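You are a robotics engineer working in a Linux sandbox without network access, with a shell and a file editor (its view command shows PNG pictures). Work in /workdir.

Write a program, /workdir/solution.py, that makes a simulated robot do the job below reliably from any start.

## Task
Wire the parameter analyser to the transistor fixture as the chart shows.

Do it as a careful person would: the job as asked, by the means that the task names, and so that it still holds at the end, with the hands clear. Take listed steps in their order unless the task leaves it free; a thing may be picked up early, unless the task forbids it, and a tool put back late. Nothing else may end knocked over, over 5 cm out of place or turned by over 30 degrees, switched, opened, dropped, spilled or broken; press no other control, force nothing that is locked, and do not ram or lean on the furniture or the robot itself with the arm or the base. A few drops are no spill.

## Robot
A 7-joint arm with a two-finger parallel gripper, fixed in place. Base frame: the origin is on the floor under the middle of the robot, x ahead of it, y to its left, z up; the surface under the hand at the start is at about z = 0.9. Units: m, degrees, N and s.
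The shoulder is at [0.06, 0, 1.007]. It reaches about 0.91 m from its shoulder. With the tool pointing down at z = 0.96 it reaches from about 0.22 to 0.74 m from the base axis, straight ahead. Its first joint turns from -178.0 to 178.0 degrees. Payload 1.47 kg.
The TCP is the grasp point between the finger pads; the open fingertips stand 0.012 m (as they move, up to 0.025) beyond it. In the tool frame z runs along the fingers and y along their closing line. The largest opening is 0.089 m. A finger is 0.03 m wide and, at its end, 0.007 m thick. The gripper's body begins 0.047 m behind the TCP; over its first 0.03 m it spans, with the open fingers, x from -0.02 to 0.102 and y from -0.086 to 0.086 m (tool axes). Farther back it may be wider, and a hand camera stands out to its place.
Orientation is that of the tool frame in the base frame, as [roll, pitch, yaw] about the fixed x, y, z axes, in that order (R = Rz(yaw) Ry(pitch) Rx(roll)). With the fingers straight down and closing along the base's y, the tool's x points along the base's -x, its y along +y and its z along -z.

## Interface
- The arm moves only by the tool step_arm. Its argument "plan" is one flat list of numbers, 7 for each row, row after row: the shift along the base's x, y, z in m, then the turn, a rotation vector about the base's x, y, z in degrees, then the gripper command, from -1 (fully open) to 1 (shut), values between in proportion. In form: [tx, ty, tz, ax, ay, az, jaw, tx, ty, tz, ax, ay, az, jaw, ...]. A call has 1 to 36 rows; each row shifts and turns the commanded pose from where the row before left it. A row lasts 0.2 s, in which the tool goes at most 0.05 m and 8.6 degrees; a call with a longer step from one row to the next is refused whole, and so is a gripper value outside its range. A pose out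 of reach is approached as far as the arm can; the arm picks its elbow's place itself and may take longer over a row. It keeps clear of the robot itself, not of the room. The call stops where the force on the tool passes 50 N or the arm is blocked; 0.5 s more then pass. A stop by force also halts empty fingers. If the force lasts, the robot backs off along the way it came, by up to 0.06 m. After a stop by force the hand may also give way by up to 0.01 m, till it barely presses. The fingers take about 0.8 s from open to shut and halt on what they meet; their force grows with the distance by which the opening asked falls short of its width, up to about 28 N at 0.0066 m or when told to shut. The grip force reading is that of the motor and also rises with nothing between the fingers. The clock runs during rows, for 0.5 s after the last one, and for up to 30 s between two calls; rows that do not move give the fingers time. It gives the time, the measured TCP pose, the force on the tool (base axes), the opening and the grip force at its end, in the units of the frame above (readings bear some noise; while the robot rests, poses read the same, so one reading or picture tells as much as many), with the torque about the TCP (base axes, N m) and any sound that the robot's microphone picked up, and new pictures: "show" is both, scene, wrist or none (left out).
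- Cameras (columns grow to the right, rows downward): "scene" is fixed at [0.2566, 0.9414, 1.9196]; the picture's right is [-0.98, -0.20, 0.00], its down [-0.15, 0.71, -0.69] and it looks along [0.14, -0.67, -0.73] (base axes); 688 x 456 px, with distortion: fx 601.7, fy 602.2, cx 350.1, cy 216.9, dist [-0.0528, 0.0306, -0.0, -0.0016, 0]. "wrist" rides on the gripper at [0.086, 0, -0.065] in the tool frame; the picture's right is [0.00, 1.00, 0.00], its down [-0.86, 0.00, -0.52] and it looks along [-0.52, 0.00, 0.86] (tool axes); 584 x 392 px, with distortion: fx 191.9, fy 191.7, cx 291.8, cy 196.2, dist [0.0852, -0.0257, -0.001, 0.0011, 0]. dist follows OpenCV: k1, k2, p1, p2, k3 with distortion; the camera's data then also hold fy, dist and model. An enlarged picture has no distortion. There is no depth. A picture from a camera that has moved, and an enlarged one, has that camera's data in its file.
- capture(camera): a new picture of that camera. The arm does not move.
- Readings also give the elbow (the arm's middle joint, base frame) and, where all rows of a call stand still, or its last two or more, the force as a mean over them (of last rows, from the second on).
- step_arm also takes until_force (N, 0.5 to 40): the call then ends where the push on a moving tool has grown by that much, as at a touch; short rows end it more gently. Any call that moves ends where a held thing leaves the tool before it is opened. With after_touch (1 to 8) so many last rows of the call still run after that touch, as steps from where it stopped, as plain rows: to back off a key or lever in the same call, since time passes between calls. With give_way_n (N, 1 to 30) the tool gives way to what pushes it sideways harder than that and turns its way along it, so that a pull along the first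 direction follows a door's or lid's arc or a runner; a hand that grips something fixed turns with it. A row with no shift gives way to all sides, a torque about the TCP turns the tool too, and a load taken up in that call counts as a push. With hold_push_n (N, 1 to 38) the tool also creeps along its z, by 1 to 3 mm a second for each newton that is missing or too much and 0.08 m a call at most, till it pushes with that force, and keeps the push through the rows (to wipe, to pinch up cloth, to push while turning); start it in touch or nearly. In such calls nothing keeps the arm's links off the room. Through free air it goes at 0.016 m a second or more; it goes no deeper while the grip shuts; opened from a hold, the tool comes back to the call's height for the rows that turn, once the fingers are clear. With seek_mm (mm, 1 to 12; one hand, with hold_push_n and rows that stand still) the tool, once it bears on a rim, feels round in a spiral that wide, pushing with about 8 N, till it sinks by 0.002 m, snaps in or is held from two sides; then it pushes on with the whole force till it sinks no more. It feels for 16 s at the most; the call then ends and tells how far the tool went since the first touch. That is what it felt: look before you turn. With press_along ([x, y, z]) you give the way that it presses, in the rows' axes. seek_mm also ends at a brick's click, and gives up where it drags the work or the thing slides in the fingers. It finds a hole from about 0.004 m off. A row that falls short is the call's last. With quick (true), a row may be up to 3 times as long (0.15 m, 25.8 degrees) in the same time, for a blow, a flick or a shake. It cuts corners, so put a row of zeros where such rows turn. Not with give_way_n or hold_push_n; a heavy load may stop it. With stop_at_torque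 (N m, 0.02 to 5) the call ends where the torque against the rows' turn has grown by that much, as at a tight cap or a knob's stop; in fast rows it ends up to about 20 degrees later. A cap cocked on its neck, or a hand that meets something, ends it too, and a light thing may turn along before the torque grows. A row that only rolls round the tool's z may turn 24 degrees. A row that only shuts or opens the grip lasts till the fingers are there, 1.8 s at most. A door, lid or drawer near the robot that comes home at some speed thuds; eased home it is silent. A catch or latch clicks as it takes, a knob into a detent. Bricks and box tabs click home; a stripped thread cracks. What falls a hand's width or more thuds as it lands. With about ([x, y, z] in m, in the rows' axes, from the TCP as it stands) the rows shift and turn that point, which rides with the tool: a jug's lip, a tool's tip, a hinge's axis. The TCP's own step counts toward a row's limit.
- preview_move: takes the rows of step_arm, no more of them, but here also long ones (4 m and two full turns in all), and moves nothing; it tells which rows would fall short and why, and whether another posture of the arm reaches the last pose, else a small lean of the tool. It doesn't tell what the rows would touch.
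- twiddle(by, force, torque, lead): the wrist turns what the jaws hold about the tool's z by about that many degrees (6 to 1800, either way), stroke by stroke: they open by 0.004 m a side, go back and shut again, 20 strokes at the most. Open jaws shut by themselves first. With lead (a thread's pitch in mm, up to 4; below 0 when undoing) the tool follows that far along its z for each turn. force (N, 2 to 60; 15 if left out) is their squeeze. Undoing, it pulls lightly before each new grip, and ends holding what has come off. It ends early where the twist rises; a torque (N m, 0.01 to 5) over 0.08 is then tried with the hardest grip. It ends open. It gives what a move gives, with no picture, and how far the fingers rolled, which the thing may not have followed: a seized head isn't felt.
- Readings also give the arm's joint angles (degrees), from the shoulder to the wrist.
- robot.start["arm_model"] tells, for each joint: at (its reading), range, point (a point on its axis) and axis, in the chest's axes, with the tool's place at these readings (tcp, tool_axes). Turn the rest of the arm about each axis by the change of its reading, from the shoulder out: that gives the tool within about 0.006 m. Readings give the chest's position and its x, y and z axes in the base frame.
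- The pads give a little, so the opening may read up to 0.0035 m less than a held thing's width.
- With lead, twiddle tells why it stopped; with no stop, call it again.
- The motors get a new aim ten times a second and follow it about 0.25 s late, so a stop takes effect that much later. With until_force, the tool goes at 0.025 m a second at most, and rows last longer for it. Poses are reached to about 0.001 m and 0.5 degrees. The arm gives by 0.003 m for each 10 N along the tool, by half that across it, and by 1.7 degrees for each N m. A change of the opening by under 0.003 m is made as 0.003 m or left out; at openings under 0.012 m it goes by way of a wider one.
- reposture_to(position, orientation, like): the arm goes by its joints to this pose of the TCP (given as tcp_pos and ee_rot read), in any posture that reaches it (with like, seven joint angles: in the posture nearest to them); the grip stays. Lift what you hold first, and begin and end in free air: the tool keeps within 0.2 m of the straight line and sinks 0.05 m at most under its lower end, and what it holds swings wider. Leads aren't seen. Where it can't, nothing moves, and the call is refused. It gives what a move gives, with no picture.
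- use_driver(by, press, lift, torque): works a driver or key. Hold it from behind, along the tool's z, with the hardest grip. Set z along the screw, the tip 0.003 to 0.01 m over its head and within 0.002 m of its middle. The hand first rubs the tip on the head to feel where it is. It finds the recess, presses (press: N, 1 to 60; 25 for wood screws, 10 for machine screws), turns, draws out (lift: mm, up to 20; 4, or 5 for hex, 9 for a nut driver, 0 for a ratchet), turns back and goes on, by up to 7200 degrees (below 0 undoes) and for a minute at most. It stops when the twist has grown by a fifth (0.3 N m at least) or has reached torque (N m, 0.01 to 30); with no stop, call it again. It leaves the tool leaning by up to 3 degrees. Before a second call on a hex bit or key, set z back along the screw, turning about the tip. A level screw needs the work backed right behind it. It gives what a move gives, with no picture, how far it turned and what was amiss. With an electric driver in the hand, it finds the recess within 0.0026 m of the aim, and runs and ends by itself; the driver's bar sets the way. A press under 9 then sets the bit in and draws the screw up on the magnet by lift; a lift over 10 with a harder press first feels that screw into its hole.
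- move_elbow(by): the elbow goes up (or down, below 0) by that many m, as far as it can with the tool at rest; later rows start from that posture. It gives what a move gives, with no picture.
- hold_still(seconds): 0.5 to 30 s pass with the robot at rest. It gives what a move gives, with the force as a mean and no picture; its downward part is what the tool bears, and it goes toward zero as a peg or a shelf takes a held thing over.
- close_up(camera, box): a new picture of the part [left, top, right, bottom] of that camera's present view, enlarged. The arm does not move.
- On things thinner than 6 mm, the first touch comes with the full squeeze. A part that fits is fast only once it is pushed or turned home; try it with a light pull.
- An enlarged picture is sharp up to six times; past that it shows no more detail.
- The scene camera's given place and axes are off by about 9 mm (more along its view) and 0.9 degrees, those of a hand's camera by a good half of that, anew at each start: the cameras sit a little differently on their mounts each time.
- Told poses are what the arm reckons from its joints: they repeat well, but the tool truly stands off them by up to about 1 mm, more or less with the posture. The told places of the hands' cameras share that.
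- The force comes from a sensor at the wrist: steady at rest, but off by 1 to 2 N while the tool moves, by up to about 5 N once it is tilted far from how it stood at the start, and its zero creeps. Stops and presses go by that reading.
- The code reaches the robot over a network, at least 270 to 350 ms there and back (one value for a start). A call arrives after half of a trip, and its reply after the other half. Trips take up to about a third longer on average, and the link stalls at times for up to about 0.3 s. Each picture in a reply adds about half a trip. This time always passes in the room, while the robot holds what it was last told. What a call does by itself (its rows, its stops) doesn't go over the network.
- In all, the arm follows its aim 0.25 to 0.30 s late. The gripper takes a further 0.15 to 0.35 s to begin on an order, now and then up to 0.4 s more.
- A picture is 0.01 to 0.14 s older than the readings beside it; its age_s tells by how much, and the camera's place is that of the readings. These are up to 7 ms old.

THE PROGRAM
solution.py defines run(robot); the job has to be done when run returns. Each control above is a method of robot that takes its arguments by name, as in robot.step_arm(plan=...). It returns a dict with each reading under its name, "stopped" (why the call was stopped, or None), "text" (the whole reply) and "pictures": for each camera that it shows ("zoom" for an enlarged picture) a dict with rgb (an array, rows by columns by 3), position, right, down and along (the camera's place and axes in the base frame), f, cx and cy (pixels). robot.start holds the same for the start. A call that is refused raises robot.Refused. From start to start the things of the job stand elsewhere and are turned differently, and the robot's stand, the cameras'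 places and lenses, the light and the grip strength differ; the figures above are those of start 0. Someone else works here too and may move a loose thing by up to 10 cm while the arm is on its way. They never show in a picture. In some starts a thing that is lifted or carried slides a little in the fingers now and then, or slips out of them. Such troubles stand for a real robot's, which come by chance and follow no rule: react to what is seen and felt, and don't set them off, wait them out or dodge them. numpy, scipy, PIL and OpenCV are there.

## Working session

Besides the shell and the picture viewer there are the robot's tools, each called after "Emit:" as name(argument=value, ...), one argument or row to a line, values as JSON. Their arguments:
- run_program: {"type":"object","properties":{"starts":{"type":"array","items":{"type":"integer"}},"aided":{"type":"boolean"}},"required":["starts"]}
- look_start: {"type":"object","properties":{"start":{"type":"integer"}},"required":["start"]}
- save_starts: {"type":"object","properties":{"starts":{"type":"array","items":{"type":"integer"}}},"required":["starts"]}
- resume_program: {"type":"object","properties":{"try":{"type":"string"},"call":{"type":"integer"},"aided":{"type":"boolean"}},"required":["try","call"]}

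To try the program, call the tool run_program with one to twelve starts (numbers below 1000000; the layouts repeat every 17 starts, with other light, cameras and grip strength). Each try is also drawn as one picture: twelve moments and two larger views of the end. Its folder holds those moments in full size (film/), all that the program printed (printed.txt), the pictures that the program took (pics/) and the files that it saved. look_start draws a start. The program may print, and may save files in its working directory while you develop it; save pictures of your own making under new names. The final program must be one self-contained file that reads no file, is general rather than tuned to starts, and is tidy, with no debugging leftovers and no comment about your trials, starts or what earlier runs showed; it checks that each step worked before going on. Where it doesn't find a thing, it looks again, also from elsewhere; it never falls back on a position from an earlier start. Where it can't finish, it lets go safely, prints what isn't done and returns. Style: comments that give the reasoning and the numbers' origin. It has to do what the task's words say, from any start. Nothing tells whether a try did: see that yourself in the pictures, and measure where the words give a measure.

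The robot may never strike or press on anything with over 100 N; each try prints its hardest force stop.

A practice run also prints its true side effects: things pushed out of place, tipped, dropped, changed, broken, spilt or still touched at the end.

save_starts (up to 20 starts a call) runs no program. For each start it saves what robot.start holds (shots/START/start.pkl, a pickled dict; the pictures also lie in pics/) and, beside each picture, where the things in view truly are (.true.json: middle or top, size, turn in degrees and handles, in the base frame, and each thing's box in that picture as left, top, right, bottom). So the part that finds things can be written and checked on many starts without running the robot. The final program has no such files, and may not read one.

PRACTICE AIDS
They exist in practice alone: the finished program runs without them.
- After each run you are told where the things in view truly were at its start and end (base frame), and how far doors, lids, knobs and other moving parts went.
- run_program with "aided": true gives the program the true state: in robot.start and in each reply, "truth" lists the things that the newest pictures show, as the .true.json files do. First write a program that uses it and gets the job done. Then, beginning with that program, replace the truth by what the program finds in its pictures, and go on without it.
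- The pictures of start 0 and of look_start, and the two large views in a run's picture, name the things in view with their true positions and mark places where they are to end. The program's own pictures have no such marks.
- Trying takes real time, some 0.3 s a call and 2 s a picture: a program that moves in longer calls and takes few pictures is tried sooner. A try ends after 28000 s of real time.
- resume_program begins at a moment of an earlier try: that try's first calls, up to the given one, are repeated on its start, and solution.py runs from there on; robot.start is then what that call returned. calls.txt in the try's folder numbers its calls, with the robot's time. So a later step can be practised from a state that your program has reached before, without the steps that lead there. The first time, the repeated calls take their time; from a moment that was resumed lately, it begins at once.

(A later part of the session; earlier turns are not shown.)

```bash
cd /workdir && cat src/a_geometry.py src/b_arm.py
```

```text
"""Wire the parameter analyser to the transistor fixture as the wiring chart shows."""
from itertools import product

import cv2
import numpy as np
from scipy import ndimage
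from scipy.optimize import least_squares
from scipy.spatial.transform import Rotation

UP = np.array([0.0, 0.0, 1.0])
MAX_OPENING = 0.089


class Trouble(Exception):
    """A step did not work; the text says which."""


# ---------------------------------------------------------------- geometry

def heading(azimuth):
    """The level unit vector at this azimuth (degrees from the base's x)."""
    return np.array([np.cos(np.radians(azimuth)), np.sin(np.radians(azimuth)), 0.0])


def azimuth_of(vector):
    return float(np.degrees(np.arctan2(vector[1], vector[0])))


def wrap(angle):
    return (angle + 180.0) % 360.0 - 180.0


def turn(axis, angle):
    return Rotation.from_rotvec(np.asarray(axis, float) * angle, degrees=True).as_matrix()


def lean(azimuth, tilt):
    """Tool axes with the camera's side toward the azimuth and the fingers tilted that way."""
    a, t = heading(azimuth), np.radians(tilt)
    z = a * np.sin(t) - UP * np.cos(t)
    x = a * np.cos(t) + UP * np.sin(t)
    return np.column_stack([x, np.cross(z, x), z])


def level_grid(centre, azimuth, half_length, half_width, cell):
    """Points of a level patch, laid out as seen from above with the azimuth at the top."""
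    rows, columns = (int(round(h / cell)) for h in (half_length, half_width))
    ahead = -cell * np.arange(-rows, rows + 1)[:, None, None]
    left = -cell * np.arange(-columns, columns + 1)[None, :, None]
    return centre + ahead * heading(azimuth) + left * heading(azimuth + 90)


def grid_point(grid, row, column):
    return grid[0, 0] + row * (grid[1, 0] - grid[0, 0]) + column * (grid[0, 1] - grid[0, 0])


def peak(score):
    """Row, column (to a part of a cell, by a parabola) and value of a map's highest point."""
    i, j = np.unravel_index(np.argmax(score), score.shape)

    def offset(line, k):
        if not 0 < k < len(line) - 1:
            return 0.0
        bend = line[k - 1] - 2 * line[k] + line[k + 1]
        return 0.5 * (line[k - 1] - line[k + 1]) / bend if bend < 0 else 0.0

    return i + offset(score[:, j], i), j + offset(score[i], j), float(score[i, j])


def correlate(image, template, mask=None):
    """Normalised correlation; flat places, where it is undefined, count as no match."""
    score = cv2.matchTemplate(np.float32(image), np.float32(template), cv2.TM_CCOEFF_NORMED,
                              mask=None if mask is None else np.float32(mask))
    return np.where(np.abs(np.nan_to_num(score, nan=9.0)) <= 1.001, score, 0.0)


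# ---------------------------------------------------------------- cameras

# The hand camera's place and axes (right, down, along) in the tool frame, from the data sheet.
CAMERA_PLACE = np.array([0.0861, 0.0, -0.0655])
CAMERA_SQUINT = 31.12
CAMERA_AXES = turn([0, 1, 0], -CAMERA_SQUINT) @ turn(UP, 90)


class View:
    """A picture with its camera. mount is the true camera's shift and turn from the told one."""

    def __init__(self, picture, mount=np.zeros(6)):
        self.picture = picture
        self.rgb = picture["rgb"]
        self.focal = np.array([picture["f"], picture.get("fy", picture["f"])])
        self.middle = np.array([picture["cx"], picture["cy"]])
        self.dist = np.array(picture.get("dist", np.zeros(5)), float)
        told = np.column_stack([picture["right"], picture["down"], picture["along"]])
        told = Rotation.from_matrix(told).as_matrix()
        self.place = picture["position"] + told @ mount[:3]
        self.axes = told @ Rotation.from_rotvec(mount[3:]).as_matrix()
        # The told camera pose is steadier than the TCP reading, so it serves as the tool's pose.
        self.tool_axes = told @ CAMERA_AXES.T
        self.tcp = picture["position"] - self.tool_axes @ CAMERA_PLACE

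    def project(self, points):
        local = (np.asarray(points) - self.place) @ self.axes
        depth = np.maximum(local[..., 2], 1e-6)
        x, y = local[..., 0] / depth, local[..., 1] / depth
        k1, k2, p1, p2, _ = self.dist
        r2 = x * x + y * y
        scale = 1 + k1 * r2 + k2 * r2 * r2
        bent = np.stack([x * scale + 2 * p1 * x * y + p2 * (r2 + 2 * x * x),
                         y * scale + p1 * (r2 + 2 * y * y) + 2 * p2 * x * y], -1)
        # Beyond the picture's corners the distortion polynomial folds back.
        return np.where((r2 < 3.2)[..., None], bent * self.focal + self.middle, -1000.0)

    def ray(self, pixel):
        flat = (np.asarray(pixel, float) - self.middle) / self.focal
        x, y = cv2.undistortPoints(flat.reshape(1, 1, 2), np.eye(3), self.dist).ravel()
        return self.axes @ np.array([x, y, 1.0])

    def on_plane(self, pixel, point, normal=UP):
        ray = self.ray(pixel)
        return self.place + ray * ((point - self.place) @ normal) / (ray @ normal)

    def sample(self, points):
        """The colours seen at a grid of points, and which of them lie in the picture."""
        pixels = np.float32(self.project(points))
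        limit = np.array(self.rgb.shape[1::-1]) - 2
        colours = cv2.remap(self.rgb, pixels[..., 0], pixels[..., 1], cv2.INTER_CUBIC,
                            borderMode=cv2.BORDER_REPLICATE)
        return np.float32(colours), ((pixels >= 1) & (pixels <= limit)).all(-1)


# ---------------------------------------------------------------- the arm

class Arm:
    """Moves the tool through absolute poses; keeps the commanded pose, which the rows shift."""

    def __init__(self, robot):
        self.robot = robot
        self.reply = robot.start
        self.lens = robot.start["pictures"]["wrist"]
        self.mount = np.zeros(6)
        self.opening = robot.start["gripper_width"]
        self.heard = ""
        self.take_reading()

    def take_reading(self, view=None):
        """Go on from where the tool is. The readings' noise is about 1 mm at the fingertips,
        so before fine work this is done with a picture, whose pose has none."""
        self.place, self.axes = (view.tcp, view.tool_axes) if view else (self.tcp, self.tool_axes)

    @property
    def tcp(self):
        return np.array(self.reply["tcp_pos"])

    @property
    def tool_axes(self):
        return Rotation.from_euler("xyz", self.reply["ee_rot"], degrees=True).as_matrix()

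    @property
    def force(self):
        return np.array(self.reply["wrist_force"])

    @property
    def width(self):
        return self.reply["gripper_width"]

    @property
    def joints(self):
        return np.array(self.reply["joint angles"])

    def send(self, rows, **options):
        """Run rows of (shift, turn); True if they all ran."""
        jaw = float(np.clip(1 - 2 * self.opening / MAX_OPENING, -1, 1))
        for first in range(0, len(rows), 36):
            part = rows[first:first + 36]
            plan = [float(number) for row in part for number in (*row, jaw)]
            self.reply = self.robot.step_arm(plan=plan, **options)
            self.heard += str(self.reply.get("heard") or "")
            for row in part:
                self.place = self.place + row[:3]
                self.axes = Rotation.from_rotvec(row[3:], degrees=True).as_matrix() @ self.axes
            # Rows that fall short are not reported as a stop, but leave the tool elsewhere too.
            if self.reply["stopped"] or "out of reach" in self.reply["text"] or np.linalg.norm(self.tcp - self.place) > 0.04:
                self.take_reading()
                return False
        return True

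    def move(self, *poses, step=0.04, **options):
        """Go straight from pose to pose (place, axes); True if nothing stopped the arm."""
        rows, place, axes = [], self.place, self.axes
        for next_place, next_axes in poses:
            shift = next_place - place
            rotation = Rotation.from_matrix(next_axes @ axes.T).as_rotvec(degrees=True)
            count = int(np.ceil(max(np.linalg.norm(shift) / step, np.linalg.norm(rotation) / 8, 1)))
            rows += [np.r_[shift, rotation] / count] * count
            place, axes = next_place, next_axes
        return self.send(rows, **options)

    def shift(self, by, **options):
        return self.move((self.place + by, self.axes), **options)

    def grip(self, opening, **options):
        self.opening = opening
        self.send([np.zeros(6)], **options)

    def reposture(self, place, axes, joints):
        """Go by the joints, which also undoes any twisted posture; True if the arm could."""
        angles = Rotation.from_matrix(axes).as_euler("xyz", degrees=True)
        try:
            self.reply = self.robot.reposture_to(position=[float(v) for v in place],
                                                 orientation=[float(v) for v in angles],
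                                                 like=[float(v) for v in joints])
        except self.robot.Refused:
            return False
        self.take_reading()
        return not self.reply["stopped"]

    def look(self):
        return View(self.robot.capture(camera="wrist")["pictures"]["wrist"], self.mount)

    def expected_view(self):
        """The hand camera as it stands now, for aiming a close-up."""
        right, down, along = (self.tool_axes @ CAMERA_AXES).T
        place = self.tcp + self.tool_axes @ CAMERA_PLACE
        return View(dict(self.lens, position=place, right=right, down=down, along=along), self.mount)

    def look_at(self, points):
        """A close-up that holds these points, at most six times enlarged (no sharper beyond)."""
        pixels = self.expected_view().project(np.reshape(points, (-1, 3)))
        size = np.array(self.lens["rgb"].shape[1::-1], float)
        low, high = np.clip(pixels.min(0), 0, size), np.clip(pixels.max(0), 0, size)
        half = size / 2 * max(((high - low) / size).max(), 1 / 6)
        middle = np.clip((low + high) / 2, half, size - half)
        box = [int(round(v)) for v in (*(middle - half), *(middle + half))]
        return View(self.robot.close_up(camera="wrist", box=box)["pictures"]["zoom"], self.mount)


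def camera_pose(place, azimuth, tilt):
    """The tool pose that puts the hand camera here, looking tilt degrees from straight down."""
    axes = lean(azimuth, tilt + CAMERA_SQUINT)
    return place - axes @ CAMERA_PLACE, axes


def hand_blocks(opening):
    """The hand as blocks (x, y and z ranges in the tool frame), measured from pictures of it."""
    w = opening / 2
    finger = [(-0.016, 0.016, w, w + 0.007, -0.021, 0.024),
              (-0.008, 0.008, w, w + 0.014, -0.021, 0.013),
              (-0.014, 0.014, w, w + 0.018, -0.030, -0.016),
              (-0.007, 0.007, w, w + 0.035, -0.046, -0.028),
              (-0.008, 0.008, w, w + 0.053, -0.068, -0.042)]
    body = [(-0.025, 0.025, -0.053, 0.053, -0.080, -0.047),
            (-0.038, 0.038, -0.053, 0.053, -0.155, -0.080),
            (-0.058, -0.035, -0.013, 0.013, -0.126, -0.086),
            (0.020, 0.102, -0.020, 0.020, -0.095, -0.050),
            (-0.050, 0.050, -0.050, 0.050, -0.300, -0.155)]
    return finger + [(x0, x1, -y1, -y0, z0, z1) for x0, x1, y0, y1, z0, z1 in finger] + body


def block_points(block, spacing):
    spans = [np.linspace(low, high, int((high - low) / spacing) + 2) for low, high in np.reshape(block, (3, 2))]
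    return np.stack(np.meshgrid(*spans), -1).reshape(-1, 3)


# The camera mast on the robot's own stand, and how far the elbow's middle must keep from it.
MAST, MAST_CLEARANCE = np.array([-0.095, 0.16]), 0.125


class Chain:
    """The arm's joints, to foresee the postures that a path will bring."""

    def __init__(self, start):
        model = start["arm_model"]
        chest, chest_axes = np.array(start["chest position"]), np.array(start["chest axes"]).T
        self.zero, self.limits = np.array(model["at"]), np.array(model["range"])
        self.points = chest + np.array(model["point"]) @ chest_axes.T
        self.directions = np.array(model["axis"]) @ chest_axes.T
        self.tcp = chest + chest_axes @ model["tcp"]
        self.axes = chest_axes @ np.array(model["tool_axes"]).T

    def forward(self, joints):
        turns = Rotation.from_rotvec(self.directions * (joints - self.zero)[:, None], degrees=True).as_matrix()
        rotation, shift, points, directions = np.eye(3), np.zeros(3), [], []
        for point, direction, own in zip(self.points, self.directions, turns):
            points.append(rotation @ point + shift)
            directions.append(rotation @ direction)
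            rotation = rotation @ own
            shift = points[-1] - rotation @ point
        return rotation @ self.tcp + shift, rotation @ self.axes, np.array(points), np.array(directions)

    def reach(self, joints, place, axes):
        """The joints for a pose by the least motion, which is how the arm chooses too; or None."""
        for _ in range(25):
            tcp, tool, points, directions = self.forward(joints)
            error = np.r_[place - tcp, Rotation.from_matrix(axes @ tool.T).as_rotvec()]
            if np.abs(error).max() < 0.001:
                return joints
            jacobian = np.vstack([np.cross(directions, tcp - points).T, directions.T])
            change = jacobian.T @ np.linalg.solve(jacobian @ jacobian.T + 1e-4 * np.eye(6), error)
            joints = joints + np.degrees(change) * min(1.0, 0.3 / np.abs(change).max())
        return None

    def strain(self, joints, poses, floor):
        """How awkward the way through these poses is: under 1 it is safe, and 0 is easy."""
        worst = 0.0
        for place, axes in poses:
            tcp, tool = self.forward(joints)[:2]
            rotation = Rotation.from_matrix(axes @ tool.T).as_rotvec()
            count = int(max(np.linalg.norm(place - tcp) / 0.06, np.linalg.norm(rotation) / 0.25)) + 1
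            for part in np.arange(1, count + 1) / count:
                joints = self.reach(joints, tcp + part * (place - tcp),
                                    Rotation.from_rotvec(part * rotation).as_matrix() @ tool)
                if joints is None:
                    return np.inf
                elbow = self.forward(joints)[2][2:4]
                margin = np.minimum(joints - self.limits[:, 0], self.limits[:, 1] - joints).min()
                worst = max(worst, 1 - (margin - 6) / 24, 1 - (elbow[:, 2].min() - floor - 0.17) / 0.1,
                            1 - (np.linalg.norm(elbow[:, :2] - MAST, axis=1).min() - MAST_CLEARANCE) / 0.05)
        return worst

    def best_posture(self, poses, floor):
        """The strain and the joints of the best elbow swing to begin these poses with."""
        place, axes = poses[0]
        bearing = azimuth_of(place)
        roll = wrap(bearing - azimuth_of(axes[:, 0]))
        best = (np.inf, None)
        for swing in (0, 25, -25, 50, -50, 80, -80):
            joints = self.reach(np.array([bearing + swing, -30, -swing, 100, 0, 80, roll]), place, axes)
            if joints is not None:
                strain = self.strain(joints, poses, floor) + abs(swing) / 500
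                if strain < best[0]:
                    best = (strain, joints)
            if best[0] < 0.25:
                break
        return best
```

Emit:
run_program(
  starts=[51,55,61,62,65,52,53,54,56,57,58,59],
)

```text
start 51: the program ran to its end; ended at 2004 s after 1093 calls; force stops 0; side effects: iv green lead b is still touched; picture: runs/034_start51/film.png
truly, at the start (base frame, m): red lead middle [0.335, -0.083, 0.902]; red plug middle [0.328, 0.249, 0.906], turned 1.0 degrees; red plug middle [0.341, -0.415, 0.906], turned -179.0 degrees; orange lead middle [0.477, -0.117, 0.902]; orange plug middle [0.453, 0.214, 0.906], turned 4.0 degrees; orange plug middle [0.498, -0.448, 0.906], turned -176.0 degrees; blue lead middle [0.288, -0.068, 0.902]; blue plug middle [0.29, 0.265, 0.906], turned -1.0 degrees; blue plug middle [0.283, -0.399, 0.906], turned 179.0 degrees; green lead middle [0.396, 0.073, 0.903]; green plug middle [0.355, 0.392, 0.906], turned -11.0 degrees; green plug middle [0.422, -0.252, 0.906], turned -174.0 degrees; yellow lead middle [0.56, 0.053, 0.903]; yellow plug middle [0.582, 0.384, 0.906], turned -3.0 degrees; yellow plug middle [0.546, -0.276, 0.906], turned -178.0 degrees; black lead middle [0.384, -0.002, 0.902]
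truly, at the end (base frame, m): red lead middle [0.338, -0.083, 0.902]; red plug middle [0.335, 0.248, 0.906], turned 7.0 degrees; red plug middle [0.341, -0.415, 0.906], turned -179.0 degrees; orange lead middle [0.582, 0.03, 0.967]; orange plug middle [0.621, 0.205, 0.983], turned -25.0 degrees; orange plug middle [0.624, -0.1, 0.968], turned 115.0 degrees; blue lead middle [0.587, -0.033, 0.971]; blue plug middle [0.621, 0.167, 0.984], turned 77.0 degrees; blue plug middle [0.64, -0.212, 0.968], turned 140.0 degrees; green lead middle [0.504, 0.084, 0.951]; green plug middle [0.346, 0.338, 0.909], turned 77.0 degrees; green plug middle [0.628, -0.137, 0.996], turned 118.0 degrees; yellow lead middle [0.624, -0.034, 0.982]; yellow plug middle [0.622, 0.091, 0.983], turned 80.0 degrees; yellow plug middle [0.651, -0.287, 0.969], turned 125.0 degrees; black lead middle [0.399, 0.001, 0.902]
CAP

start 55: the program ran to its end; ended at 2005 s after 1078 calls; force stops 0; side effects: none; picture: runs/034_start55/film.png
truly, at the start (base frame, m): red lead middle [0.411, 0.132, 0.902]; red plug middle [0.429, 0.464, 0.906], turned -1.0 degrees; red plug middle [0.391, -0.199, 0.906], turned 178.0 degrees; orange lead middle [0.546, 0.149, 0.903]; orange plug middle [0.573, 0.478, 0.906], turned -6.0 degrees; orange plug middle [0.503, -0.178, 0.906], turned 173.0 degrees; blue lead middle [0.344, 0.029, 0.902]; blue plug middle [0.322, 0.357, 0.906], turned 5.0 degrees; blue plug middle [0.372, -0.294, 0.906], turned 170.0 degrees; green lead middle [0.528, -0.016, 0.902]; green plug middle [0.522, 0.315, 0.906], turned 1.0 degrees; green plug middle [0.534, -0.348, 0.906], turned -179.0 degrees; yellow lead middle [0.598, 0.155, 0.902]; yellow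 plug middle [0.632, 0.485, 0.906], turned -5.0 degrees; yellow plug middle [0.57, -0.175, 0.906], turned 174.0 degrees; black lead middle [0.374, 0.042, 0.903]
truly, at the end (base frame, m): red lead middle [0.411, 0.132, 0.902]; red plug middle [0.429, 0.464, 0.906], turned -2.0 degrees; red plug middle [0.391, -0.199, 0.906], turned 178.0 degrees; orange lead middle [0.546, 0.15, 0.903]; orange plug middle [0.57, 0.48, 0.906], turned -2.0 degrees; orange plug middle [0.503, -0.179, 0.906], turned 174.0 degrees; blue lead middle [0.344, 0.029, 0.902]; blue plug middle [0.322, 0.357, 0.906], turned 5.0 degrees; blue plug middle [0.372, -0.294, 0.906], turned 170.0 degrees; green lead middle [0.527, -0.016, 0.902]; green plug middle [0.525, 0.316, 0.906], turned -3.0 degrees; green plug middle [0.534, -0.348, 0.906], turned -179.0 degrees; yellow lead middle [0.551, 0.056, 0.942]; yellow plug middle [0.49, 0.295, 0.907], turned -87.0 degrees; yellow plug middle [0.672, -0.194, 0.969], turned 114.0 degrees; black lead middle [0.374, 0.042, 0.903]
CAP

start 61: the program ran to its end; ended at 2002 s after 1051 calls; force stops 0; side effects: iv red lead a is still touched; picture: runs/034_start61/film.png
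truly, at the start (base frame, m): red lead middle [0.317, 0.044, 0.903]; red plug middle [0.28, 0.374, 0.906], turned 6.0 degrees; red plug middle [0.351, -0.286, 0.906], turned -176.0 degrees; orange lead middle [0.434, -0.098, 0.902]; orange plug middle [0.441, 0.234, 0.906], turned -1.0 degrees; orange plug middle [0.425, -0.43, 0.906], turned 179.0 degrees; blue lead middle [0.331, -0.005, 0.902]; blue plug middle [0.342, 0.315, 0.906], turned 4.0 degrees; blue plug middle [0.307, -0.322, 0.906], turned -172.0 degrees; green lead middle [0.408, 0.008, 0.903]; green plug middle [0.406, 0.339, 0.906], turned 2.0 degrees; green plug middle [0.373, -0.322, 0.907], turned 168.0 degrees; yellow lead middle [0.597, -0.082, 0.902]; yellow plug middle [0.541, 0.245, 0.906], turned 10.0 degrees; yellow plug middle [0.656, -0.409, 0.907], turned -170.0 degrees; black lead middle [0.384, -0.097, 0.902]
truly, at the end (base frame, m): red lead middle [0.576, 0.048, 0.996]; red plug middle [0.613, 0.248, 1.068], turned -110.0 degrees; red plug middle [0.624, -0.158, 0.968], turned -150.0 degrees; orange lead middle [0.536, 0.042, 0.958]; orange plug middle [0.625, 0.206, 0.984], turned 151.0 degrees; orange plug middle [0.614, -0.083, 0.969], turned 124.0 degrees; blue lead middle [0.556, -0.01, 0.955]; blue plug middle [0.625, 0.168, 0.984], turned 68.0 degrees; blue plug middle [0.63, -0.196, 0.969], turned 131.0 degrees; green lead middle [0.536, 0.006, 0.952]; green plug middle [0.625, 0.13, 0.984], turned 65.0 degrees; green plug middle [0.619, -0.121, 0.968], turned 123.0 degrees; yellow lead middle [0.548, -0.08, 0.932]; yellow plug middle [0.404, 0.116, 0.912], turned 0.0 degrees; yellow plug middle [0.64, -0.271, 0.969], turned 123.0 degrees; black lead middle [0.561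, -0.124, 0.962]
CAP

start 62: the program ran to its end; ended at 2011 s after 1058 calls; force stops 0; side effects: iv orange lead a is still touched; picture: runs/034_start62/film.png
truly, at the start (base frame, m): red lead middle [0.374, 0.103, 0.902]; red plug middle [0.386, 0.435, 0.906], turned -2.0 degrees; red plug middle [0.363, -0.229, 0.906], turned 178.0 degrees; orange lead middle [0.499, -0.031, 0.902]; orange plug middle [0.494, 0.298, 0.906], turned -7.0 degrees; orange plug middle [0.503, -0.363, 0.906], turned -179.0 degrees; blue lead middle [0.332, 0.026, 0.902]; blue plug middle [0.329, 0.358, 0.906], turned 0.0 degrees; blue plug middle [0.332, -0.306, 0.906], turned -180.0 degrees; green lead middle [0.489, 0.059, 0.904]; green plug middle [0.477, 0.387, 0.906], turned 0.0 degrees; green plug middle [0.477, -0.269, 0.906], turned 180.0 degrees; yellow lead middle [0.631, -0.056, 0.902]; yellow plug middle [0.597, 0.274, 0.906], turned 6.0 degrees; yellow plug middle [0.668, -0.386, 0.906], turned -174.0 degrees; black lead middle [0.481, 0.111, 0.904]
truly, at the end (base frame, m): red lead middle [0.374, 0.103, 0.902]; red plug middle [0.386, 0.435, 0.906], turned -2.0 degrees; red plug middle [0.363, -0.229, 0.906], turned 178.0 degrees; orange lead middle [0.585, 0.097, 0.993]; orange plug middle [0.554, 0.257, 1.067], turned 69.0 degrees; orange plug middle [0.683, -0.029, 0.968], turned 109.0 degrees; blue lead middle [0.613, 0.02, 0.96]; blue plug middle [0.673, 0.219, 0.984], turned 60.0 degrees; blue plug middle [0.679, -0.143, 0.968], turned 122.0 degrees; green lead middle [0.483, 0.057, 0.902]; green plug middle [0.477, 0.389, 0.906], turned -1.0 degrees; green plug middle [0.476, -0.274, 0.906], turned 176.0 degrees; yellow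 lead middle [0.627, -0.021, 0.935]; yellow plug middle [0.611, 0.276, 0.906], turned 0.0 degrees; yellow plug middle [0.676, -0.22, 0.968], turned 108.0 degrees; black lead middle [0.526, 0.116, 0.907]
CAP

start 65: the program ran to its end; ended at 2001 s after 966 calls; force stops 0; side effects: iv orange lead a is still touched; picture: runs/034_start65/film.png
truly, at the start (base frame, m): red lead middle [0.38, 0.039, 0.902]; red plug middle [0.384, 0.371, 0.906], turned -1.0 degrees; red plug middle [0.376, -0.293, 0.906], turned 179.0 degrees; orange lead middle [0.501, -0.05, 0.902]; orange plug middle [0.517, 0.281, 0.906], turned -4.0 degrees; orange plug middle [0.483, -0.382, 0.906], turned 177.0 degrees; blue lead middle [0.347, -0.003, 0.902]; blue plug middle [0.346, 0.329, 0.906], turned 0.0 degrees; blue plug middle [0.344, -0.335, 0.906], turned 180.0 degrees; green lead middle [0.487, 0.116, 0.902]; green plug middle [0.521, 0.447, 0.906], turned -4.0 degrees; green plug middle [0.453, -0.214, 0.906], turned 174.0 degrees; yellow lead middle [0.65, -0.013, 0.902]; yellow plug middle [0.596, 0.314, 0.906], turned 10.0 degrees; yellow plug middle [0.706, -0.34, 0.908], turned -171.0 degrees; black lead middle [0.464, 0.044, 0.902]
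truly, at the end (base frame, m): red lead middle [0.385, 0.039, 0.902]; red plug middle [0.386, 0.369, 0.906], turned 11.0 degrees; red plug middle [0.376, -0.293, 0.906], turned 179.0 degrees; orange lead middle [0.626, 0.096, 0.969]; orange plug middle [0.674, 0.257, 0.983], turned -21.0 degrees; orange plug middle [0.673, -0.03, 0.969], turned 114.0 degrees; blue lead middle [0.551, 0.055, 0.935]; blue plug middle [0.479, 0.293, 0.909], turned 19.0 degrees; blue plug middle [0.68, -0.143, 0.969], turned 125.0 degrees; green lead middle [0.489, 0.116, 0.902]; green plug middle [0.521, 0.446, 0.906], turned -4.0 degrees; green plug middle [0.452, -0.214, 0.906], turned 173.0 degrees; yellow lead middle [0.599, -0.033, 0.944]; yellow plug middle [0.444, 0.108, 0.909], turned 21.0 degrees; yellow plug middle [0.684, -0.22, 0.968], turned 24.0 degrees; black lead middle [0.466, 0.045, 0.902]
CAP

start 52: the program ran to its end; ended at 1204 s after 598 calls; force stops 0; side effects: none; picture: runs/034_start52/film.png
truly, at the start (base frame, m): red lead middle [0.335, -0.086, 0.902]; red plug middle [0.334, 0.246, 0.906], turned 0.0 degrees; red plug middle [0.335, -0.418, 0.906], turned -180.0 degrees; orange lead middle [0.545, 0.034, 0.902]; orange plug middle [0.536, 0.366, 0.906], turned 1.0 degrees; orange plug middle [0.55, -0.298, 0.906], turned -179.0 degrees; blue lead middle [0.289, 0.002, 0.902]; blue plug middle [0.299, 0.334, 0.906], turned -2.0 degrees; blue plug middle [0.276, -0.33, 0.906], turned 178.0 degrees; green lead middle [0.382, 0.056, 0.903]; green plug middle [0.396, 0.386, 0.906], turned -4.0 degrees; green plug middle [0.358, -0.274, 0.906], turned 174.0 degrees; yellow lead middle [0.523, -0.065, 0.902]; yellow plug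 middle [0.524, 0.267, 0.906], turned 0.0 degrees; yellow plug middle [0.524, -0.397, 0.906], turned -180.0 degrees; black lead middle [0.402, -0.087, 0.902]
truly, at the end (base frame, m): red lead middle [0.571, 0.045, 0.967]; red plug middle [0.625, 0.244, 0.983], turned 69.0 degrees; red plug middle [0.625, -0.172, 0.968], turned 111.0 degrees; orange lead middle [0.593, 0.043, 0.958]; orange plug middle [0.625, 0.206, 0.983], turned 62.0 degrees; orange plug middle [0.625, -0.096, 0.968], turned 109.0 degrees; blue lead middle [0.563, -0.031, 0.967]; blue plug middle [0.625, 0.168, 0.983], turned 69.0 degrees; blue plug middle [0.625, -0.21, 0.968], turned 110.0 degrees; green lead middle [0.572, -0.015, 0.968]; green plug middle [0.625, 0.13, 0.983], turned 67.0 degrees; green plug middle [0.625, -0.134, 0.968], turned -157.0 degrees; yellow lead middle [0.599, -0.102, 0.963]; yellow plug middle [0.625, 0.092, 0.983], turned 68.0 degrees; yellow plug middle [0.625, -0.286, 0.968], turned 113.0 degrees; black lead middle [0.565, -0.13, 0.957]
All seven leads are wired as the chart shows.

start 53: the program ran to its end; ended at 2005 s after 928 calls; force stops 0; side effects: iv blue lead b is still touched; picture: runs/034_start53/film.png
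truly, at the start (base frame, m): red lead middle [0.384, 0.092, 0.902]; red plug middle [0.388, 0.424, 0.906], turned -1.0 degrees; red plug middle [0.381, -0.24, 0.906], turned 179.0 degrees; orange lead middle [0.502, 0.058, 0.902]; orange plug middle [0.496, 0.39, 0.906], turned 1.0 degrees; orange plug middle [0.506, -0.274, 0.906], turned -179.0 degrees; blue lead middle [0.338, -0.003, 0.902]; blue plug middle [0.336, 0.329, 0.906], turned 0.0 degrees; blue plug middle [0.337, -0.335, 0.906], turned -180.0 degrees; green lead middle [0.428, 0.169, 0.903]; green plug middle [0.39, 0.499, 0.906], turned 7.0 degrees; green plug middle [0.487, -0.157, 0.907], turned -163.0 degrees; yellow lead middle [0.595, 0.023, 0.903]; yellow plug middle [0.581, 0.354, 0.906], turned 3.0 degrees; yellow plug middle [0.602, -0.309, 0.906], turned -179.0 degrees; black lead middle [0.448, 0.053, 0.902]
truly, at the end (base frame, m): red lead middle [0.621, 0.154, 0.974]; red plug middle [0.675, 0.344, 0.983], turned 70.0 degrees; red plug middle [0.67, -0.062, 0.969], turned 106.0 degrees; orange lead middle [0.612, 0.182, 0.965]; orange plug middle [0.675, 0.306, 0.983], turned 64.0 degrees; orange plug middle [0.673, 0.014, 0.968], turned 114.0 degrees; blue lead middle [0.432, 0.074, 0.964]; blue plug middle [0.336, 0.332, 0.906], turned -6.0 degrees; blue plug middle [0.549, -0.096, 1.053], turned 107.0 degrees; green lead middle [0.621, 0.105, 0.97]; green plug middle [0.675, 0.23, 0.984], turned 68.0 degrees; green plug middle [0.671, -0.024, 0.968], turned 110.0 degrees; yellow lead middle [0.641, 0.004, 0.964]; yellow plug middle [0.675, 0.192, 0.984], turned 69.0 degrees; yellow plug middle [0.664, -0.176, 0.968], turned 112.0 degrees; black lead middle [0.611, -0.021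, 0.959]
CAP

start 54: the program ran to its end; ended at 1214 s after 622 calls; force stops 0; side effects: none; picture: runs/034_start54/film.png
truly, at the start (base frame, m): red lead middle [0.386, -0.027, 0.902]; red plug middle [0.376, 0.305, 0.906], turned 2.0 degrees; red plug middle [0.396, -0.359, 0.906], turned -178.0 degrees; orange lead middle [0.571, 0.04, 0.902]; orange plug middle [0.624, 0.366, 0.906], turned -8.0 degrees; orange plug middle [0.507, -0.284, 0.906], turned 170.0 degrees; blue lead middle [0.344, -0.002, 0.902]; blue plug middle [0.345, 0.33, 0.906], turned 0.0 degrees; blue plug middle [0.339, -0.333, 0.906], turned 180.0 degrees; green lead middle [0.46, -0.006, 0.903]; green plug middle [0.46, 0.324, 0.906], turned 0.0 degrees; green plug middle [0.457, -0.332, 0.906], turned -168.0 degrees; yellow lead middle [0.586, -0.061, 0.903]; yellow plug middle [0.587, 0.27, 0.907], turned 4.0 degrees; yellow plug middle [0.581, -0.392, 0.906], turned 179.0 degrees; black lead middle [0.454, -0.121, 0.902]
truly, at the end (base frame, m): red lead middle [0.619, 0.047, 0.971]; red plug middle [0.675, 0.244, 0.983], turned 69.0 degrees; red plug middle [0.67, -0.169, 0.969], turned 110.0 degrees; orange lead middle [0.612, 0.075, 0.962]; orange plug middle [0.675, 0.206, 0.984], turned 64.0 degrees; orange plug middle [0.671, -0.093, 0.968], turned 117.0 degrees; blue lead middle [0.618, -0.029, 0.968]; blue plug middle [0.675, 0.168, 0.984], turned 70.0 degrees; blue plug middle [0.67, -0.207, 0.968], turned 109.0 degrees; green lead middle [0.605, 0.025, 0.959]; green plug middle [0.675, 0.13, 0.984], turned 67.0 degrees; green plug middle [0.671, -0.131, 0.968], turned 113.0 degrees; yellow lead middle [0.643, -0.1, 0.964]; yellow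 plug middle [0.675, 0.092, 0.984], turned 67.0 degrees; yellow plug middle [0.669, -0.282, 0.969], turned 114.0 degrees; black lead middle [0.619, -0.134, 0.966]
All seven leads are wired as the chart shows.

start 56: the program ran to its end; ended at 1232 s after 625 calls; force stops 0; side effects: none; picture: runs/034_start56/film.png
truly, at the start (base frame, m): red lead middle [0.329, 0.01, 0.903]; red plug middle [0.327, 0.339, 0.906], turned 3.0 degrees; red plug middle [0.323, -0.317, 0.906], turned 179.0 degrees; orange lead middle [0.384, 0.127, 0.903]; orange plug middle [0.318, 0.452, 0.906], turned 11.0 degrees; orange plug middle [0.445, -0.198, 0.906], turned -168.0 degrees; blue lead middle [0.335, 0.111, 0.903]; blue plug middle [0.386, 0.438, 0.906], turned -8.0 degrees; blue plug middle [0.292, -0.218, 0.906], turned 172.0 degrees; green lead middle [0.423, -0.053, 0.902]; green plug middle [0.424, 0.279, 0.906], turned -1.0 degrees; green plug middle [0.422, -0.385, 0.906], turned 180.0 degrees; yellow lead middle [0.522, -0.043, 0.904]; yellow plug middle [0.525, 0.287, 0.906], turned -11.0 degrees; yellow plug middle [0.535, -0.375, 0.906], turned -179.0 degrees; black lead middle [0.384, 0.103, 0.903]
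truly, at the end (base frame, m): red lead middle [0.575, 0.076, 0.979]; red plug middle [0.625, 0.294, 0.983], turned 70.0 degrees; red plug middle [0.623, -0.127, 0.969], turned 114.0 degrees; orange lead middle [0.554, 0.092, 0.957]; orange plug middle [0.625, 0.256, 0.983], turned 69.0 degrees; orange plug middle [0.619, -0.052, 0.968], turned 115.0 degrees; blue lead middle [0.565, 0.05, 0.961]; blue plug middle [0.625, 0.218, 0.983], turned 65.0 degrees; blue plug middle [0.626, -0.165, 0.968], turned 114.0 degrees; green lead middle [0.569, 0.046, 0.968]; green plug middle [0.625, 0.18, 0.984], turned 71.0 degrees; green plug middle [0.621, -0.089, 0.968], turned 114.0 degrees; yellow lead middle [0.613, -0.057, 0.988]; yellow plug middle [0.625, 0.142, 0.983], turned 67.0 degrees; yellow plug middle [0.63, -0.241, 0.968], turned 113.0 degrees; black lead middle [0.571, -0.083, 0.968]
All seven leads are wired as the chart shows.

start 57: the program ran to its end; ended at 2001 s after 1000 calls; force stops 0; side effects: iv red lead a is still touched; picture: runs/034_start57/film.png
truly, at the start (base frame, m): red lead middle [0.23, 0.327, 0.902]; red plug middle [-0.004, 0.563, 0.906], turned 45.0 degrees; red plug middle [0.463, 0.092, 0.906], turned -135.0 degrees; orange lead middle [0.393, 0.333, 0.902]; orange plug middle [0.158, 0.568, 0.906], turned 52.0 degrees; orange plug middle [0.625, 0.096, 0.906], turned -134.0 degrees; blue lead middle [0.236, 0.242, 0.902]; blue plug middle [0.01, 0.485, 0.906], turned 43.0 degrees; blue plug middle [0.46, -0.003, 0.906], turned -137.0 degrees; green lead middle [0.313, 0.37, 0.903]; green plug middle [0.08, 0.606, 0.907], turned 47.0 degrees; green plug middle [0.539, 0.127, 0.906], turned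 -137.0 degrees; yellow lead middle [0.4, 0.417, 0.902]; yellow plug middle [0.168, 0.655, 0.906], turned 44.0 degrees; yellow plug middle [0.634, 0.181, 0.906], turned -136.0 degrees; black lead middle [0.244, 0.414, 0.902]
truly, at the end (base frame, m): red lead middle [0.374, 0.502, 0.972]; red plug middle [0.269, 0.685, 0.994], turned 114.0 degrees; red plug middle [0.557, 0.371, 0.97], turned 156.0 degrees; orange lead middle [0.512, 0.436, 0.96]; orange plug middle [0.502, 0.424, 0.968], turned 114.0 degrees; orange plug middle [0.537, 0.417, 0.963], turned 107.0 degrees; blue lead middle [0.236, 0.242, 0.902]; blue plug middle [0.01, 0.485, 0.906], turned 43.0 degrees; blue plug middle [0.46, -0.003, 0.906], turned -137.0 degrees; green lead middle [0.399, 0.489, 0.97]; green plug middle [0.349, 0.604, 0.984], turned 111.0 degrees; green plug middle [0.529, 0.398, 0.968], turned 155.0 degrees; yellow lead middle [0.492, 0.424, 0.965]; yellow plug middle [0.376, 0.576, 0.984], turned 115.0 degrees; yellow plug middle [0.639, 0.292, 0.968], turned 159.0 degrees; black lead middle [0.496, 0.377, 0.964]
CAP

start 58: the program ran to its end; ended at 2001 s after 1072 calls; force stops 0; side effects: iv blue lead a is still touched; picture: runs/034_start58/film.png
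truly, at the start (base frame, m): red lead middle [0.401, -0.018, 0.902]; red plug middle [0.408, 0.314, 0.906], turned -1.0 degrees; red plug middle [0.395, -0.35, 0.906], turned 179.0 degrees; orange lead middle [0.476, -0.001, 0.905]; orange plug middle [0.494, 0.32, 0.906], turned -23.0 degrees; orange plug middle [0.462, -0.327, 0.906], turned -179.0 degrees; blue lead middle [0.354, 0.055, 0.903]; blue plug middle [0.364, 0.386, 0.909], turned 6.0 degrees; blue plug middle [0.341, -0.276, 0.906], turned 178.0 degrees; green lead middle [0.495, 0.104, 0.903]; green plug middle [0.512, 0.433, 0.906], turned 1.0 degrees; green plug middle [0.488, -0.226, 0.906], turned -179.0 degrees; yellow lead middle [0.58, 0.066, 0.902]; yellow plug middle [0.576, 0.398, 0.906], turned 1.0 degrees; yellow plug middle [0.587, -0.266, 0.906], turned -179.0 degrees; black lead middle [0.354, 0.128, 0.903]
truly, at the end (base frame, m): red lead middle [0.604, 0.139, 0.969]; red plug middle [0.673, 0.344, 0.983], turned 65.0 degrees; red plug middle [0.666, -0.08, 0.969], turned 123.0 degrees; orange lead middle [0.584, 0.142, 0.954]; orange plug middle [0.673, 0.306, 0.984], turned 154.0 degrees; orange plug middle [0.663, -0.004, 0.969], turned 119.0 degrees; blue lead middle [0.639, 0.116, 0.991]; blue plug middle [0.672, 0.268, 1.003], turned -110.0 degrees; blue plug middle [0.668, -0.118, 0.969], turned 116.0 degrees; green lead middle [0.59, 0.1, 0.95]; green plug middle [0.674, 0.23, 0.983], turned 55.0 degrees; green plug middle [0.664, -0.042, 0.969], turned 110.0 degrees; yellow lead middle [0.641, -0.008, 0.963]; yellow plug middle [0.674, 0.192, 0.984], turned 62.0 degrees; yellow plug middle [0.672, -0.194, 0.969], turned 123.0 degrees; black lead middle [0.61, -0.037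, 0.976]
CAP

start 59: the program ran to its end; ended at 1283 s after 631 calls; force stops 0; side effects: none; picture: runs/034_start59/film.png
truly, at the start (base frame, m): red lead middle [0.415, 0.163, 0.902]; red plug middle [0.455, 0.493, 0.906], turned -8.0 degrees; red plug middle [0.386, -0.167, 0.906], turned 173.0 degrees; orange lead middle [0.487, 0.0, 0.902]; orange plug middle [0.51, 0.317, 0.906], turned -31.0 degrees; orange plug middle [0.474, -0.328, 0.906], turned 176.0 degrees; blue lead middle [0.374, -0.015, 0.902]; blue plug middle [0.398, 0.315, 0.906], turned -4.0 degrees; blue plug middle [0.351, -0.345, 0.906], turned 177.0 degrees; green lead middle [0.495, 0.168, 0.903]; green plug middle [0.55, 0.495, 0.906], turned -8.0 degrees; green plug middle [0.452, -0.159, 0.906], turned 171.0 degrees; yellow lead middle [0.591, 0.017, 0.902]; yellow plug middle [0.588, 0.349, 0.906], turned 1.0 degrees; yellow plug middle [0.596, -0.315, 0.906], turned -179.0 degrees; black lead middle [0.343, 0.129, 0.902]
truly, at the end (base frame, m): red lead middle [0.623, 0.136, 0.969]; red plug middle [0.675, 0.344, 0.983], turned 70.0 degrees; red plug middle [0.677, -0.077, 0.968], turned 108.0 degrees; orange lead middle [0.627, 0.142, 0.951]; orange plug middle [0.675, 0.306, 0.983], turned -23.0 degrees; orange plug middle [0.681, -0.001, 0.968], turned 108.0 degrees; blue lead middle [0.614, 0.079, 0.966]; blue plug middle [0.675, 0.268, 0.983], turned 68.0 degrees; blue plug middle [0.674, -0.115, 0.969], turned 108.0 degrees; green lead middle [0.599, 0.076, 0.951]; green plug middle [0.675, 0.23, 0.983], turned 60.0 degrees; green plug middle [0.679, -0.039, 0.969], turned 108.0 degrees; yellow lead middle [0.653, -0.001, 0.964];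 yellow plug middle [0.675, 0.192, 0.984], turned 65.0 degrees; yellow plug middle [0.67, -0.191, 0.968], turned 112.0 degrees; black lead middle [0.621, -0.045, 0.969]
All seven leads are wired as the chart shows.
```

```bash
cd /workdir && cat src/c_boxes.py src/d_bench.py
```

```text
# ---------------------------------------------------------------- the two boxes

# Sizes of the apparatus, measured from pictures: seven sockets in a row on each box's top.
SOCKETS = 7
PITCH = 0.038
SOCKET_RADIUS = 0.0083
BOX_HALF_WIDTH, BOX_FRONT, BOX_BACK = 0.148, 0.049, 0.098
ANALYSER_HEIGHT, FIXTURE_HEIGHT = 0.070, 0.055
PORTRAIT_CELL = 0.0005


class Box:
    """pose: the middle socket's x, y, z, the azimuth of the box's back, and the row's slope."""

    def __init__(self, name, height, pose):
        self.name, self.height, self.pose = name, height, np.array(pose, float)
        self.portrait = None
        self.plugged = {}

    @property
    def centre(self):
        return self.pose[:3]

    @property
    def azimuth(self):
        return self.pose[3]

    def point(self, back, left, pose=None):
        """A point of the top, given from the middle socket."""
        pose = self.pose if pose is None else pose
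        back, left = np.asarray(back)[..., None], np.asarray(left)[..., None]
        return pose[:3] + back * heading(pose[3]) + left * (heading(pose[3] + 90) + pose[4] * UP)

    def socket(self, index, pose=None):
        """Sockets count from the left as the robot sees them."""
        return self.point(0.0, (SOCKETS // 2 - np.asarray(index)) * PITCH, pose)

    def local(self, points):
        """Back, left and height over the top."""
        axes = np.column_stack([heading(self.azimuth), heading(self.azimuth + 90), UP])
        return (points - self.centre) @ axes

    def outside(self, points):
        """Level distance from the box's outline, below 0 within it."""
        local = self.local(points)
        along = np.maximum(local[..., 0] - BOX_BACK, -BOX_FRONT - local[..., 0])
        across = np.abs(local[..., 1]) - BOX_HALF_WIDTH
        return np.where((along > 0) & (across > 0), np.hypot(along, across), np.maximum(along, across))

    def corners(self):
        return self.point(np.array([-BOX_FRONT, -BOX_FRONT, BOX_BACK, BOX_BACK]),
                          np.array([1, -1, -1, 1]) * BOX_HALF_WIDTH)

    def grey(self, colours):
        """The lettering is black on the analyser and white on the fixture; coloured leads fade from this."""
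        return colours.max(-1) if self.name == "analyser" else colours.min(-1)

    def top_grid(self, pose, margin, cell):
        """The top without its rounded edge, in whole cells of all the sizes in use, plus a margin."""
        return level_grid(self.point(0.024, 0.0, pose), pose[3], 0.072 + margin, 0.144 + margin, cell)

    def match(self, view, cell, reach, turns):
        """The pose, within reach and these turns, at which a view best shows the portrait's lettering."""
        def lettering(colours):
            grey = self.grey(colours)
            return cv2.GaussianBlur(grey, (0, 0), 0.7) - cv2.GaussianBlur(grey, (0, 0), 0.008 / cell)

        size = self.top_grid(self.pose, 0.0, cell).shape[1::-1]
        template = lettering(cv2.resize(self.portrait, size, interpolation=cv2.INTER_AREA))
        # Only the lettering's own places count, so that plugs and cords on the top do little harm.
        mask = ndimage.maximum_filter(np.abs(template) > 0.4 * np.abs(template).max(), int(0.006 / cell) + 1)
        fits = []
        for angle in turns:
            grid = self.top_grid(self.pose + [0, 0, 0, angle, 0], reach, cell)
            row, column, score = peak(correlate(lettering(view.sample(grid)[0]), template, mask))
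            fits.append((*grid_point(grid, row + size[1] // 2, column + size[0] // 2), self.azimuth + angle, score))
        fits = np.array(fits)
        best, _, score = peak(fits[:, 4:])
        x, y, z, azimuth = (np.interp(best, np.arange(len(fits)), fits[:, k]) for k in range(4))
        return np.r_[[x, y, z] - 0.024 * heading(azimuth), azimuth, self.pose[4]], score


def socket_scores(colours, cell):
    """How much each cell of a level patch looks like the middle of a socket's dark disc."""
    reach = int(round(1.5 * SOCKET_RADIUS / cell))
    radius = cell * np.hypot(*np.mgrid[-reach:reach + 1, -reach:reach + 1])
    template = np.clip((radius - SOCKET_RADIUS) / max(cell, 0.0005), -1, 1)
    # The middle is left out: the hole's bright rim lies there.
    mask = (radius > 0.5 * SOCKET_RADIUS) & (radius < 1.5 * SOCKET_RADIUS)
    return np.pad(correlate(colours.max(-1), template, mask), reach)


def spot_socket(view, guess, reach):
    """The socket within reach of the guess, on the level of the guess, and how well it matches."""
    half = reach + 1.5 * SOCKET_RADIUS
    grid = level_grid(guess, 0, half, half, 0.0004)
    colours, seen = view.sample(grid)
    if not seen.all():
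        return guess, 0.0
    row, column, score = peak(socket_scores(colours, 0.0004))
    return grid_point(grid, row, column), score


def find_socket_rows(view, level):
    """Rows of seven evenly spaced discs: (end to end sockets, mean colour of the top) each."""
    cell = 0.0012
    grid = level_grid(np.r_[view.place[:2], level], 0, 0.55, 0.55, cell)
    colours, seen = view.sample(grid)
    score = socket_scores(colours, cell) * seen
    spots = np.argwhere((score == ndimage.maximum_filter(score, 11)) & (score > 0.55))
    lenient = ndimage.maximum_filter(score, 3)
    found = []
    for first in spots:
        span = np.linalg.norm(spots - first, axis=1) * cell / (PITCH * (SOCKETS - 1))
        for last in spots[np.abs(span - 1) < 0.12]:
            cells = np.rint(np.linspace(first, last, SOCKETS)).astype(int)
            scores = np.sort(lenient[tuple(cells.T)])
            # Glare or a cord may spoil one socket of the row.
            if scores[1] > 0.5:
                found.append((scores.mean(), cells))
    rows = []
    for _, cells in sorted(found, key=lambda item: -item[0]):
        points = grid[tuple(cells.T)]
        if all(np.linalg.norm(points[3] - other[3]) > 5 * PITCH for other, _ in rows):
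            between = (cells[1:] + cells[:-1]) // 2
            rows.append((points, np.median(colours[tuple(between.T)], axis=0)))
    return rows[:2]


def boxes_in(view, table):
    """The analyser and the fixture as one picture from above places them, or None."""
    rows = find_socket_rows(view, table + (ANALYSER_HEIGHT + FIXTURE_HEIGHT) / 2)
    if len(rows) < 2:
        return None
    # The fixture is the blue box, the analyser the pale one.
    rows.sort(key=lambda row: row[1][2] / row[1].sum())
    boxes = []
    for (points, _), name, height in zip(rows, ("analyser", "fixture"), (ANALYSER_HEIGHT, FIXTURE_HEIGHT)):
        along = points[-1] - points[0]
        # The known length of the row gives its distance from the camera.
        centre = view.place + (points.mean(0) - view.place) * PITCH * (SOCKETS - 1) / np.linalg.norm(along)
        back = np.cross(UP, along)
        boxes.append(Box(name, height, [*centre, azimuth_of(back * np.sign(back @ centre)), 0.0]))
    return boxes


def sightings_in(view, boxes, reach):
    """(picture, box number, socket number, pixel) of the bare sockets that a view shows well."""
    found = []
    for number, box in enumerate(boxes):
        for index in range(SOCKETS):
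            point, score = spot_socket(view, box.socket(index), reach)
            if score > 0.8:
                found.append((view.picture, number, index, view.project(point)))
    return found


def adjust(sightings, boxes, mount, free_mount):
    """Fit the boxes' poses, and the camera's mount if asked, to the sightings; gives the mount."""
    groups = {}
    for picture, number, index, pixel in sightings:
        groups.setdefault((id(picture), number), (picture, number, []))[2].append((index, *pixel))
    groups = [(picture, number, np.array(rows)) for picture, number, rows in groups.values()]
    start = np.r_[mount, boxes[0].pose, boxes[1].pose]
    # Loose priors, so that whatever the sightings leave open stays as it was. The mount is told
    # to about 5 mm and half a degree.
    spread = np.r_[np.repeat([0.005, 0.01], 3) * (1 if free_mount else 1e-4), [0.1, 0.1, 0.01, 20, 0.02] * 2]

    def errors(change):
        values = start + change * spread
        parts = [change]
        for picture, number, rows in groups:
            view = View(picture, values[:6])
            points = boxes[number].socket(rows[:, 0], values[6 + 5 * number:11 + 5 * number])
            # In units of a milliradian, which is about what a sighting is good to.
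            parts.append(((view.project(points) - rows[:, 1:]) / view.focal * 1000).ravel())
        return np.concatenate(parts)

    values = start + least_squares(errors, np.zeros(16), loss="soft_l1", f_scale=2.0).x * spread
    boxes[0].pose, boxes[1].pose = values[6:11], values[11:16]
    return values[:6]


# ---------------------------------------------------------------- the bench

NOMINAL_TABLE = 0.9
# The hand camera sees the whole bench from here: distance from the base axis, height over the table.
OVERVIEW_REACH, OVERVIEW_HEIGHT = 0.42, 0.46
# The elbow-up posture with a straight wrist, apart from the first joint.
EASY_POSTURE = [-30, 0, 100, 0, 80, 0]
# A plug in its socket, with the first bend of its cord.
STANDING_HEIGHT = 0.05


class Bench:
    """What is known of the work place."""

    def __init__(self, arm):
        self.arm = arm
        self.chain = Chain(arm.robot.start)
        self.table = NOMINAL_TABLE
        self.azimuth = 0.0
        self.boxes = []

    @property
    def ahead(self):
        return heading(self.azimuth)

    @property
    def left(self):
        return heading(self.azimuth + 90)

    def high_pose(self, azimuth, aside=0.0):
        place = self.ahead * OVERVIEW_REACH + self.left * aside + UP * (self.table + OVERVIEW_HEIGHT)
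        return camera_pose(place, azimuth, 0)

    def go_over(self):
        """Take the hand to where it overlooks the bench."""
        pose = self.high_pose(self.azimuth)
        if not self.arm.reposture(*pose, [self.azimuth, *EASY_POSTURE]):
            self.arm.move(pose)

    def face(self, point, azimuth, tilt, distance):
        """Aim the hand camera at a point."""
        self.arm.move(camera_pose(point - distance * lean(azimuth, tilt)[:, 2], azimuth, tilt))

    def hidden(self, view, points):
        """Which of these points the view can't see for the fingers or the boxes."""
        solids = [view.tcp + block_points(block, 1.0) @ view.tool_axes.T
                  for block in hand_blocks(self.arm.width)[:11]]
        if points[0, 0, 2] < self.table + 0.03:
            solids += [np.vstack([box.corners(), box.corners() - UP * box.height]) for box in self.boxes]
            solids += [box.socket(index) + block_points((-0.009, 0.009, -0.009, 0.009, 0, STANDING_HEIGHT), 1.0)
                       for box in self.boxes for index in box.plugged]
        # Outlines are drawn in an ideal camera, where edges stay straight.
        size, focal = 1400, 350.0

        def ideal(places):
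            local = (places - view.place) @ view.axes
            return local[..., :2] / np.maximum(local[..., 2:], 0.005) * focal + size / 2

        cover = np.zeros((size, size), np.uint8)
        for solid in solids:
            cv2.fillConvexPoly(cover, cv2.convexHull(np.int32(np.rint(ideal(solid)))), 1)
        pixels = np.float32(ideal(points))
        return cv2.remap(cv2.dilate(cover, np.ones((3, 3))), pixels[..., 0], pixels[..., 1], cv2.INTER_NEAREST) > 0

    def survey(self):
        """Find the boxes, then fit them and the camera's mount to views from several sides."""
        arm = self.arm
        # Shut fingers hide the least.
        arm.grip(0.012)
        for self.azimuth in (0, 45, -45, 90, -90, 20, -20):
            self.go_over()
            view = arm.look()
            self.boxes = boxes_in(view, self.table)
            if self.boxes:
                break
        else:
            raise Trouble("the analyser and the fixture were not found")
        self.azimuth = azimuth_of(sum(heading(box.azimuth) for box in self.boxes))
        sightings = sightings_in(view, self.boxes, 0.005)
        analyser, fixture = self.boxes
        portraits = []
        # Turning the hand about two different axes tells the camera's offset from the boxes' places.
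        for box, swing, tilt in ((analyser, 0, 0), (analyser, 70, 20), (analyser, 150, -55),
                                 (fixture, 0, 0), (fixture, -70, 20), (fixture, -150, -55)):
            self.face(box.point(-0.02 if tilt else -0.04, 0.0), self.azimuth + swing, tilt, 0.26)
            view = arm.look_at(box.corners() if tilt == 0 else box.socket([-0.7, SOCKETS - 0.3]))
            sightings += sightings_in(view, self.boxes, 0.010)
            arm.mount = adjust(sightings, self.boxes, arm.mount, True)
            if tilt == 0:
                portraits.append(view.picture)
            elif tilt < 0:
                self.go_over()
        for box, picture in zip(self.boxes, portraits):
            box.portrait = View(picture, arm.mount).sample(box.top_grid(box.pose, 0.0, PORTRAIT_CELL))[0]
        # The sockets' discs stand half a millimetre proud of the tops.
        self.table = min(box.centre[2] - box.height for box in self.boxes) - 0.0005
        log('mount', arm.mount.tolist()); log('boxes', [x.pose.tolist() for x in self.boxes], 'table', self.table, 'az', self.azimuth)

    def follow_boxes(self, view):
        """Boxes are loose. Measure anew any that this view shows out of place; True if there was one."""
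        moved = False
        for box in self.boxes:
            pose, score = box.match(view, 0.002, 0.006, [-1, 0, 1])
            if score > 0.4 and np.linalg.norm(pose[:2] - box.pose[:2]) < 0.0015 and abs(pose[3] - box.pose[3]) < 0.7:
                continue
            far_pose, far_score = box.match(view, 0.003, 0.12, np.arange(-36, 37, 3))
            self.measure(box, far_pose if far_score > score + 0.05 else pose)
            moved = True
        return moved

    def measure(self, box, guess):
        """Measure a box from close above, where it stands within 1 cm and 3 degrees of the guess."""
        known, box.pose = box.pose, guess
        self.face(box.point(-0.04, 0.0), self.azimuth, 0, 0.28)
        view = self.arm.look_at(box.corners())
        box.pose, score = box.match(view, 0.001, 0.01, np.arange(-3, 3.1, 0.5))
        if score < 0.45:
            box.pose = known
            raise Trouble(f"the {box.name} was not found again")
        adjust(sightings_in(view, self.boxes, 0.005), self.boxes, self.arm.mount, False)
        log('measured', box.name, box.pose, score)
```

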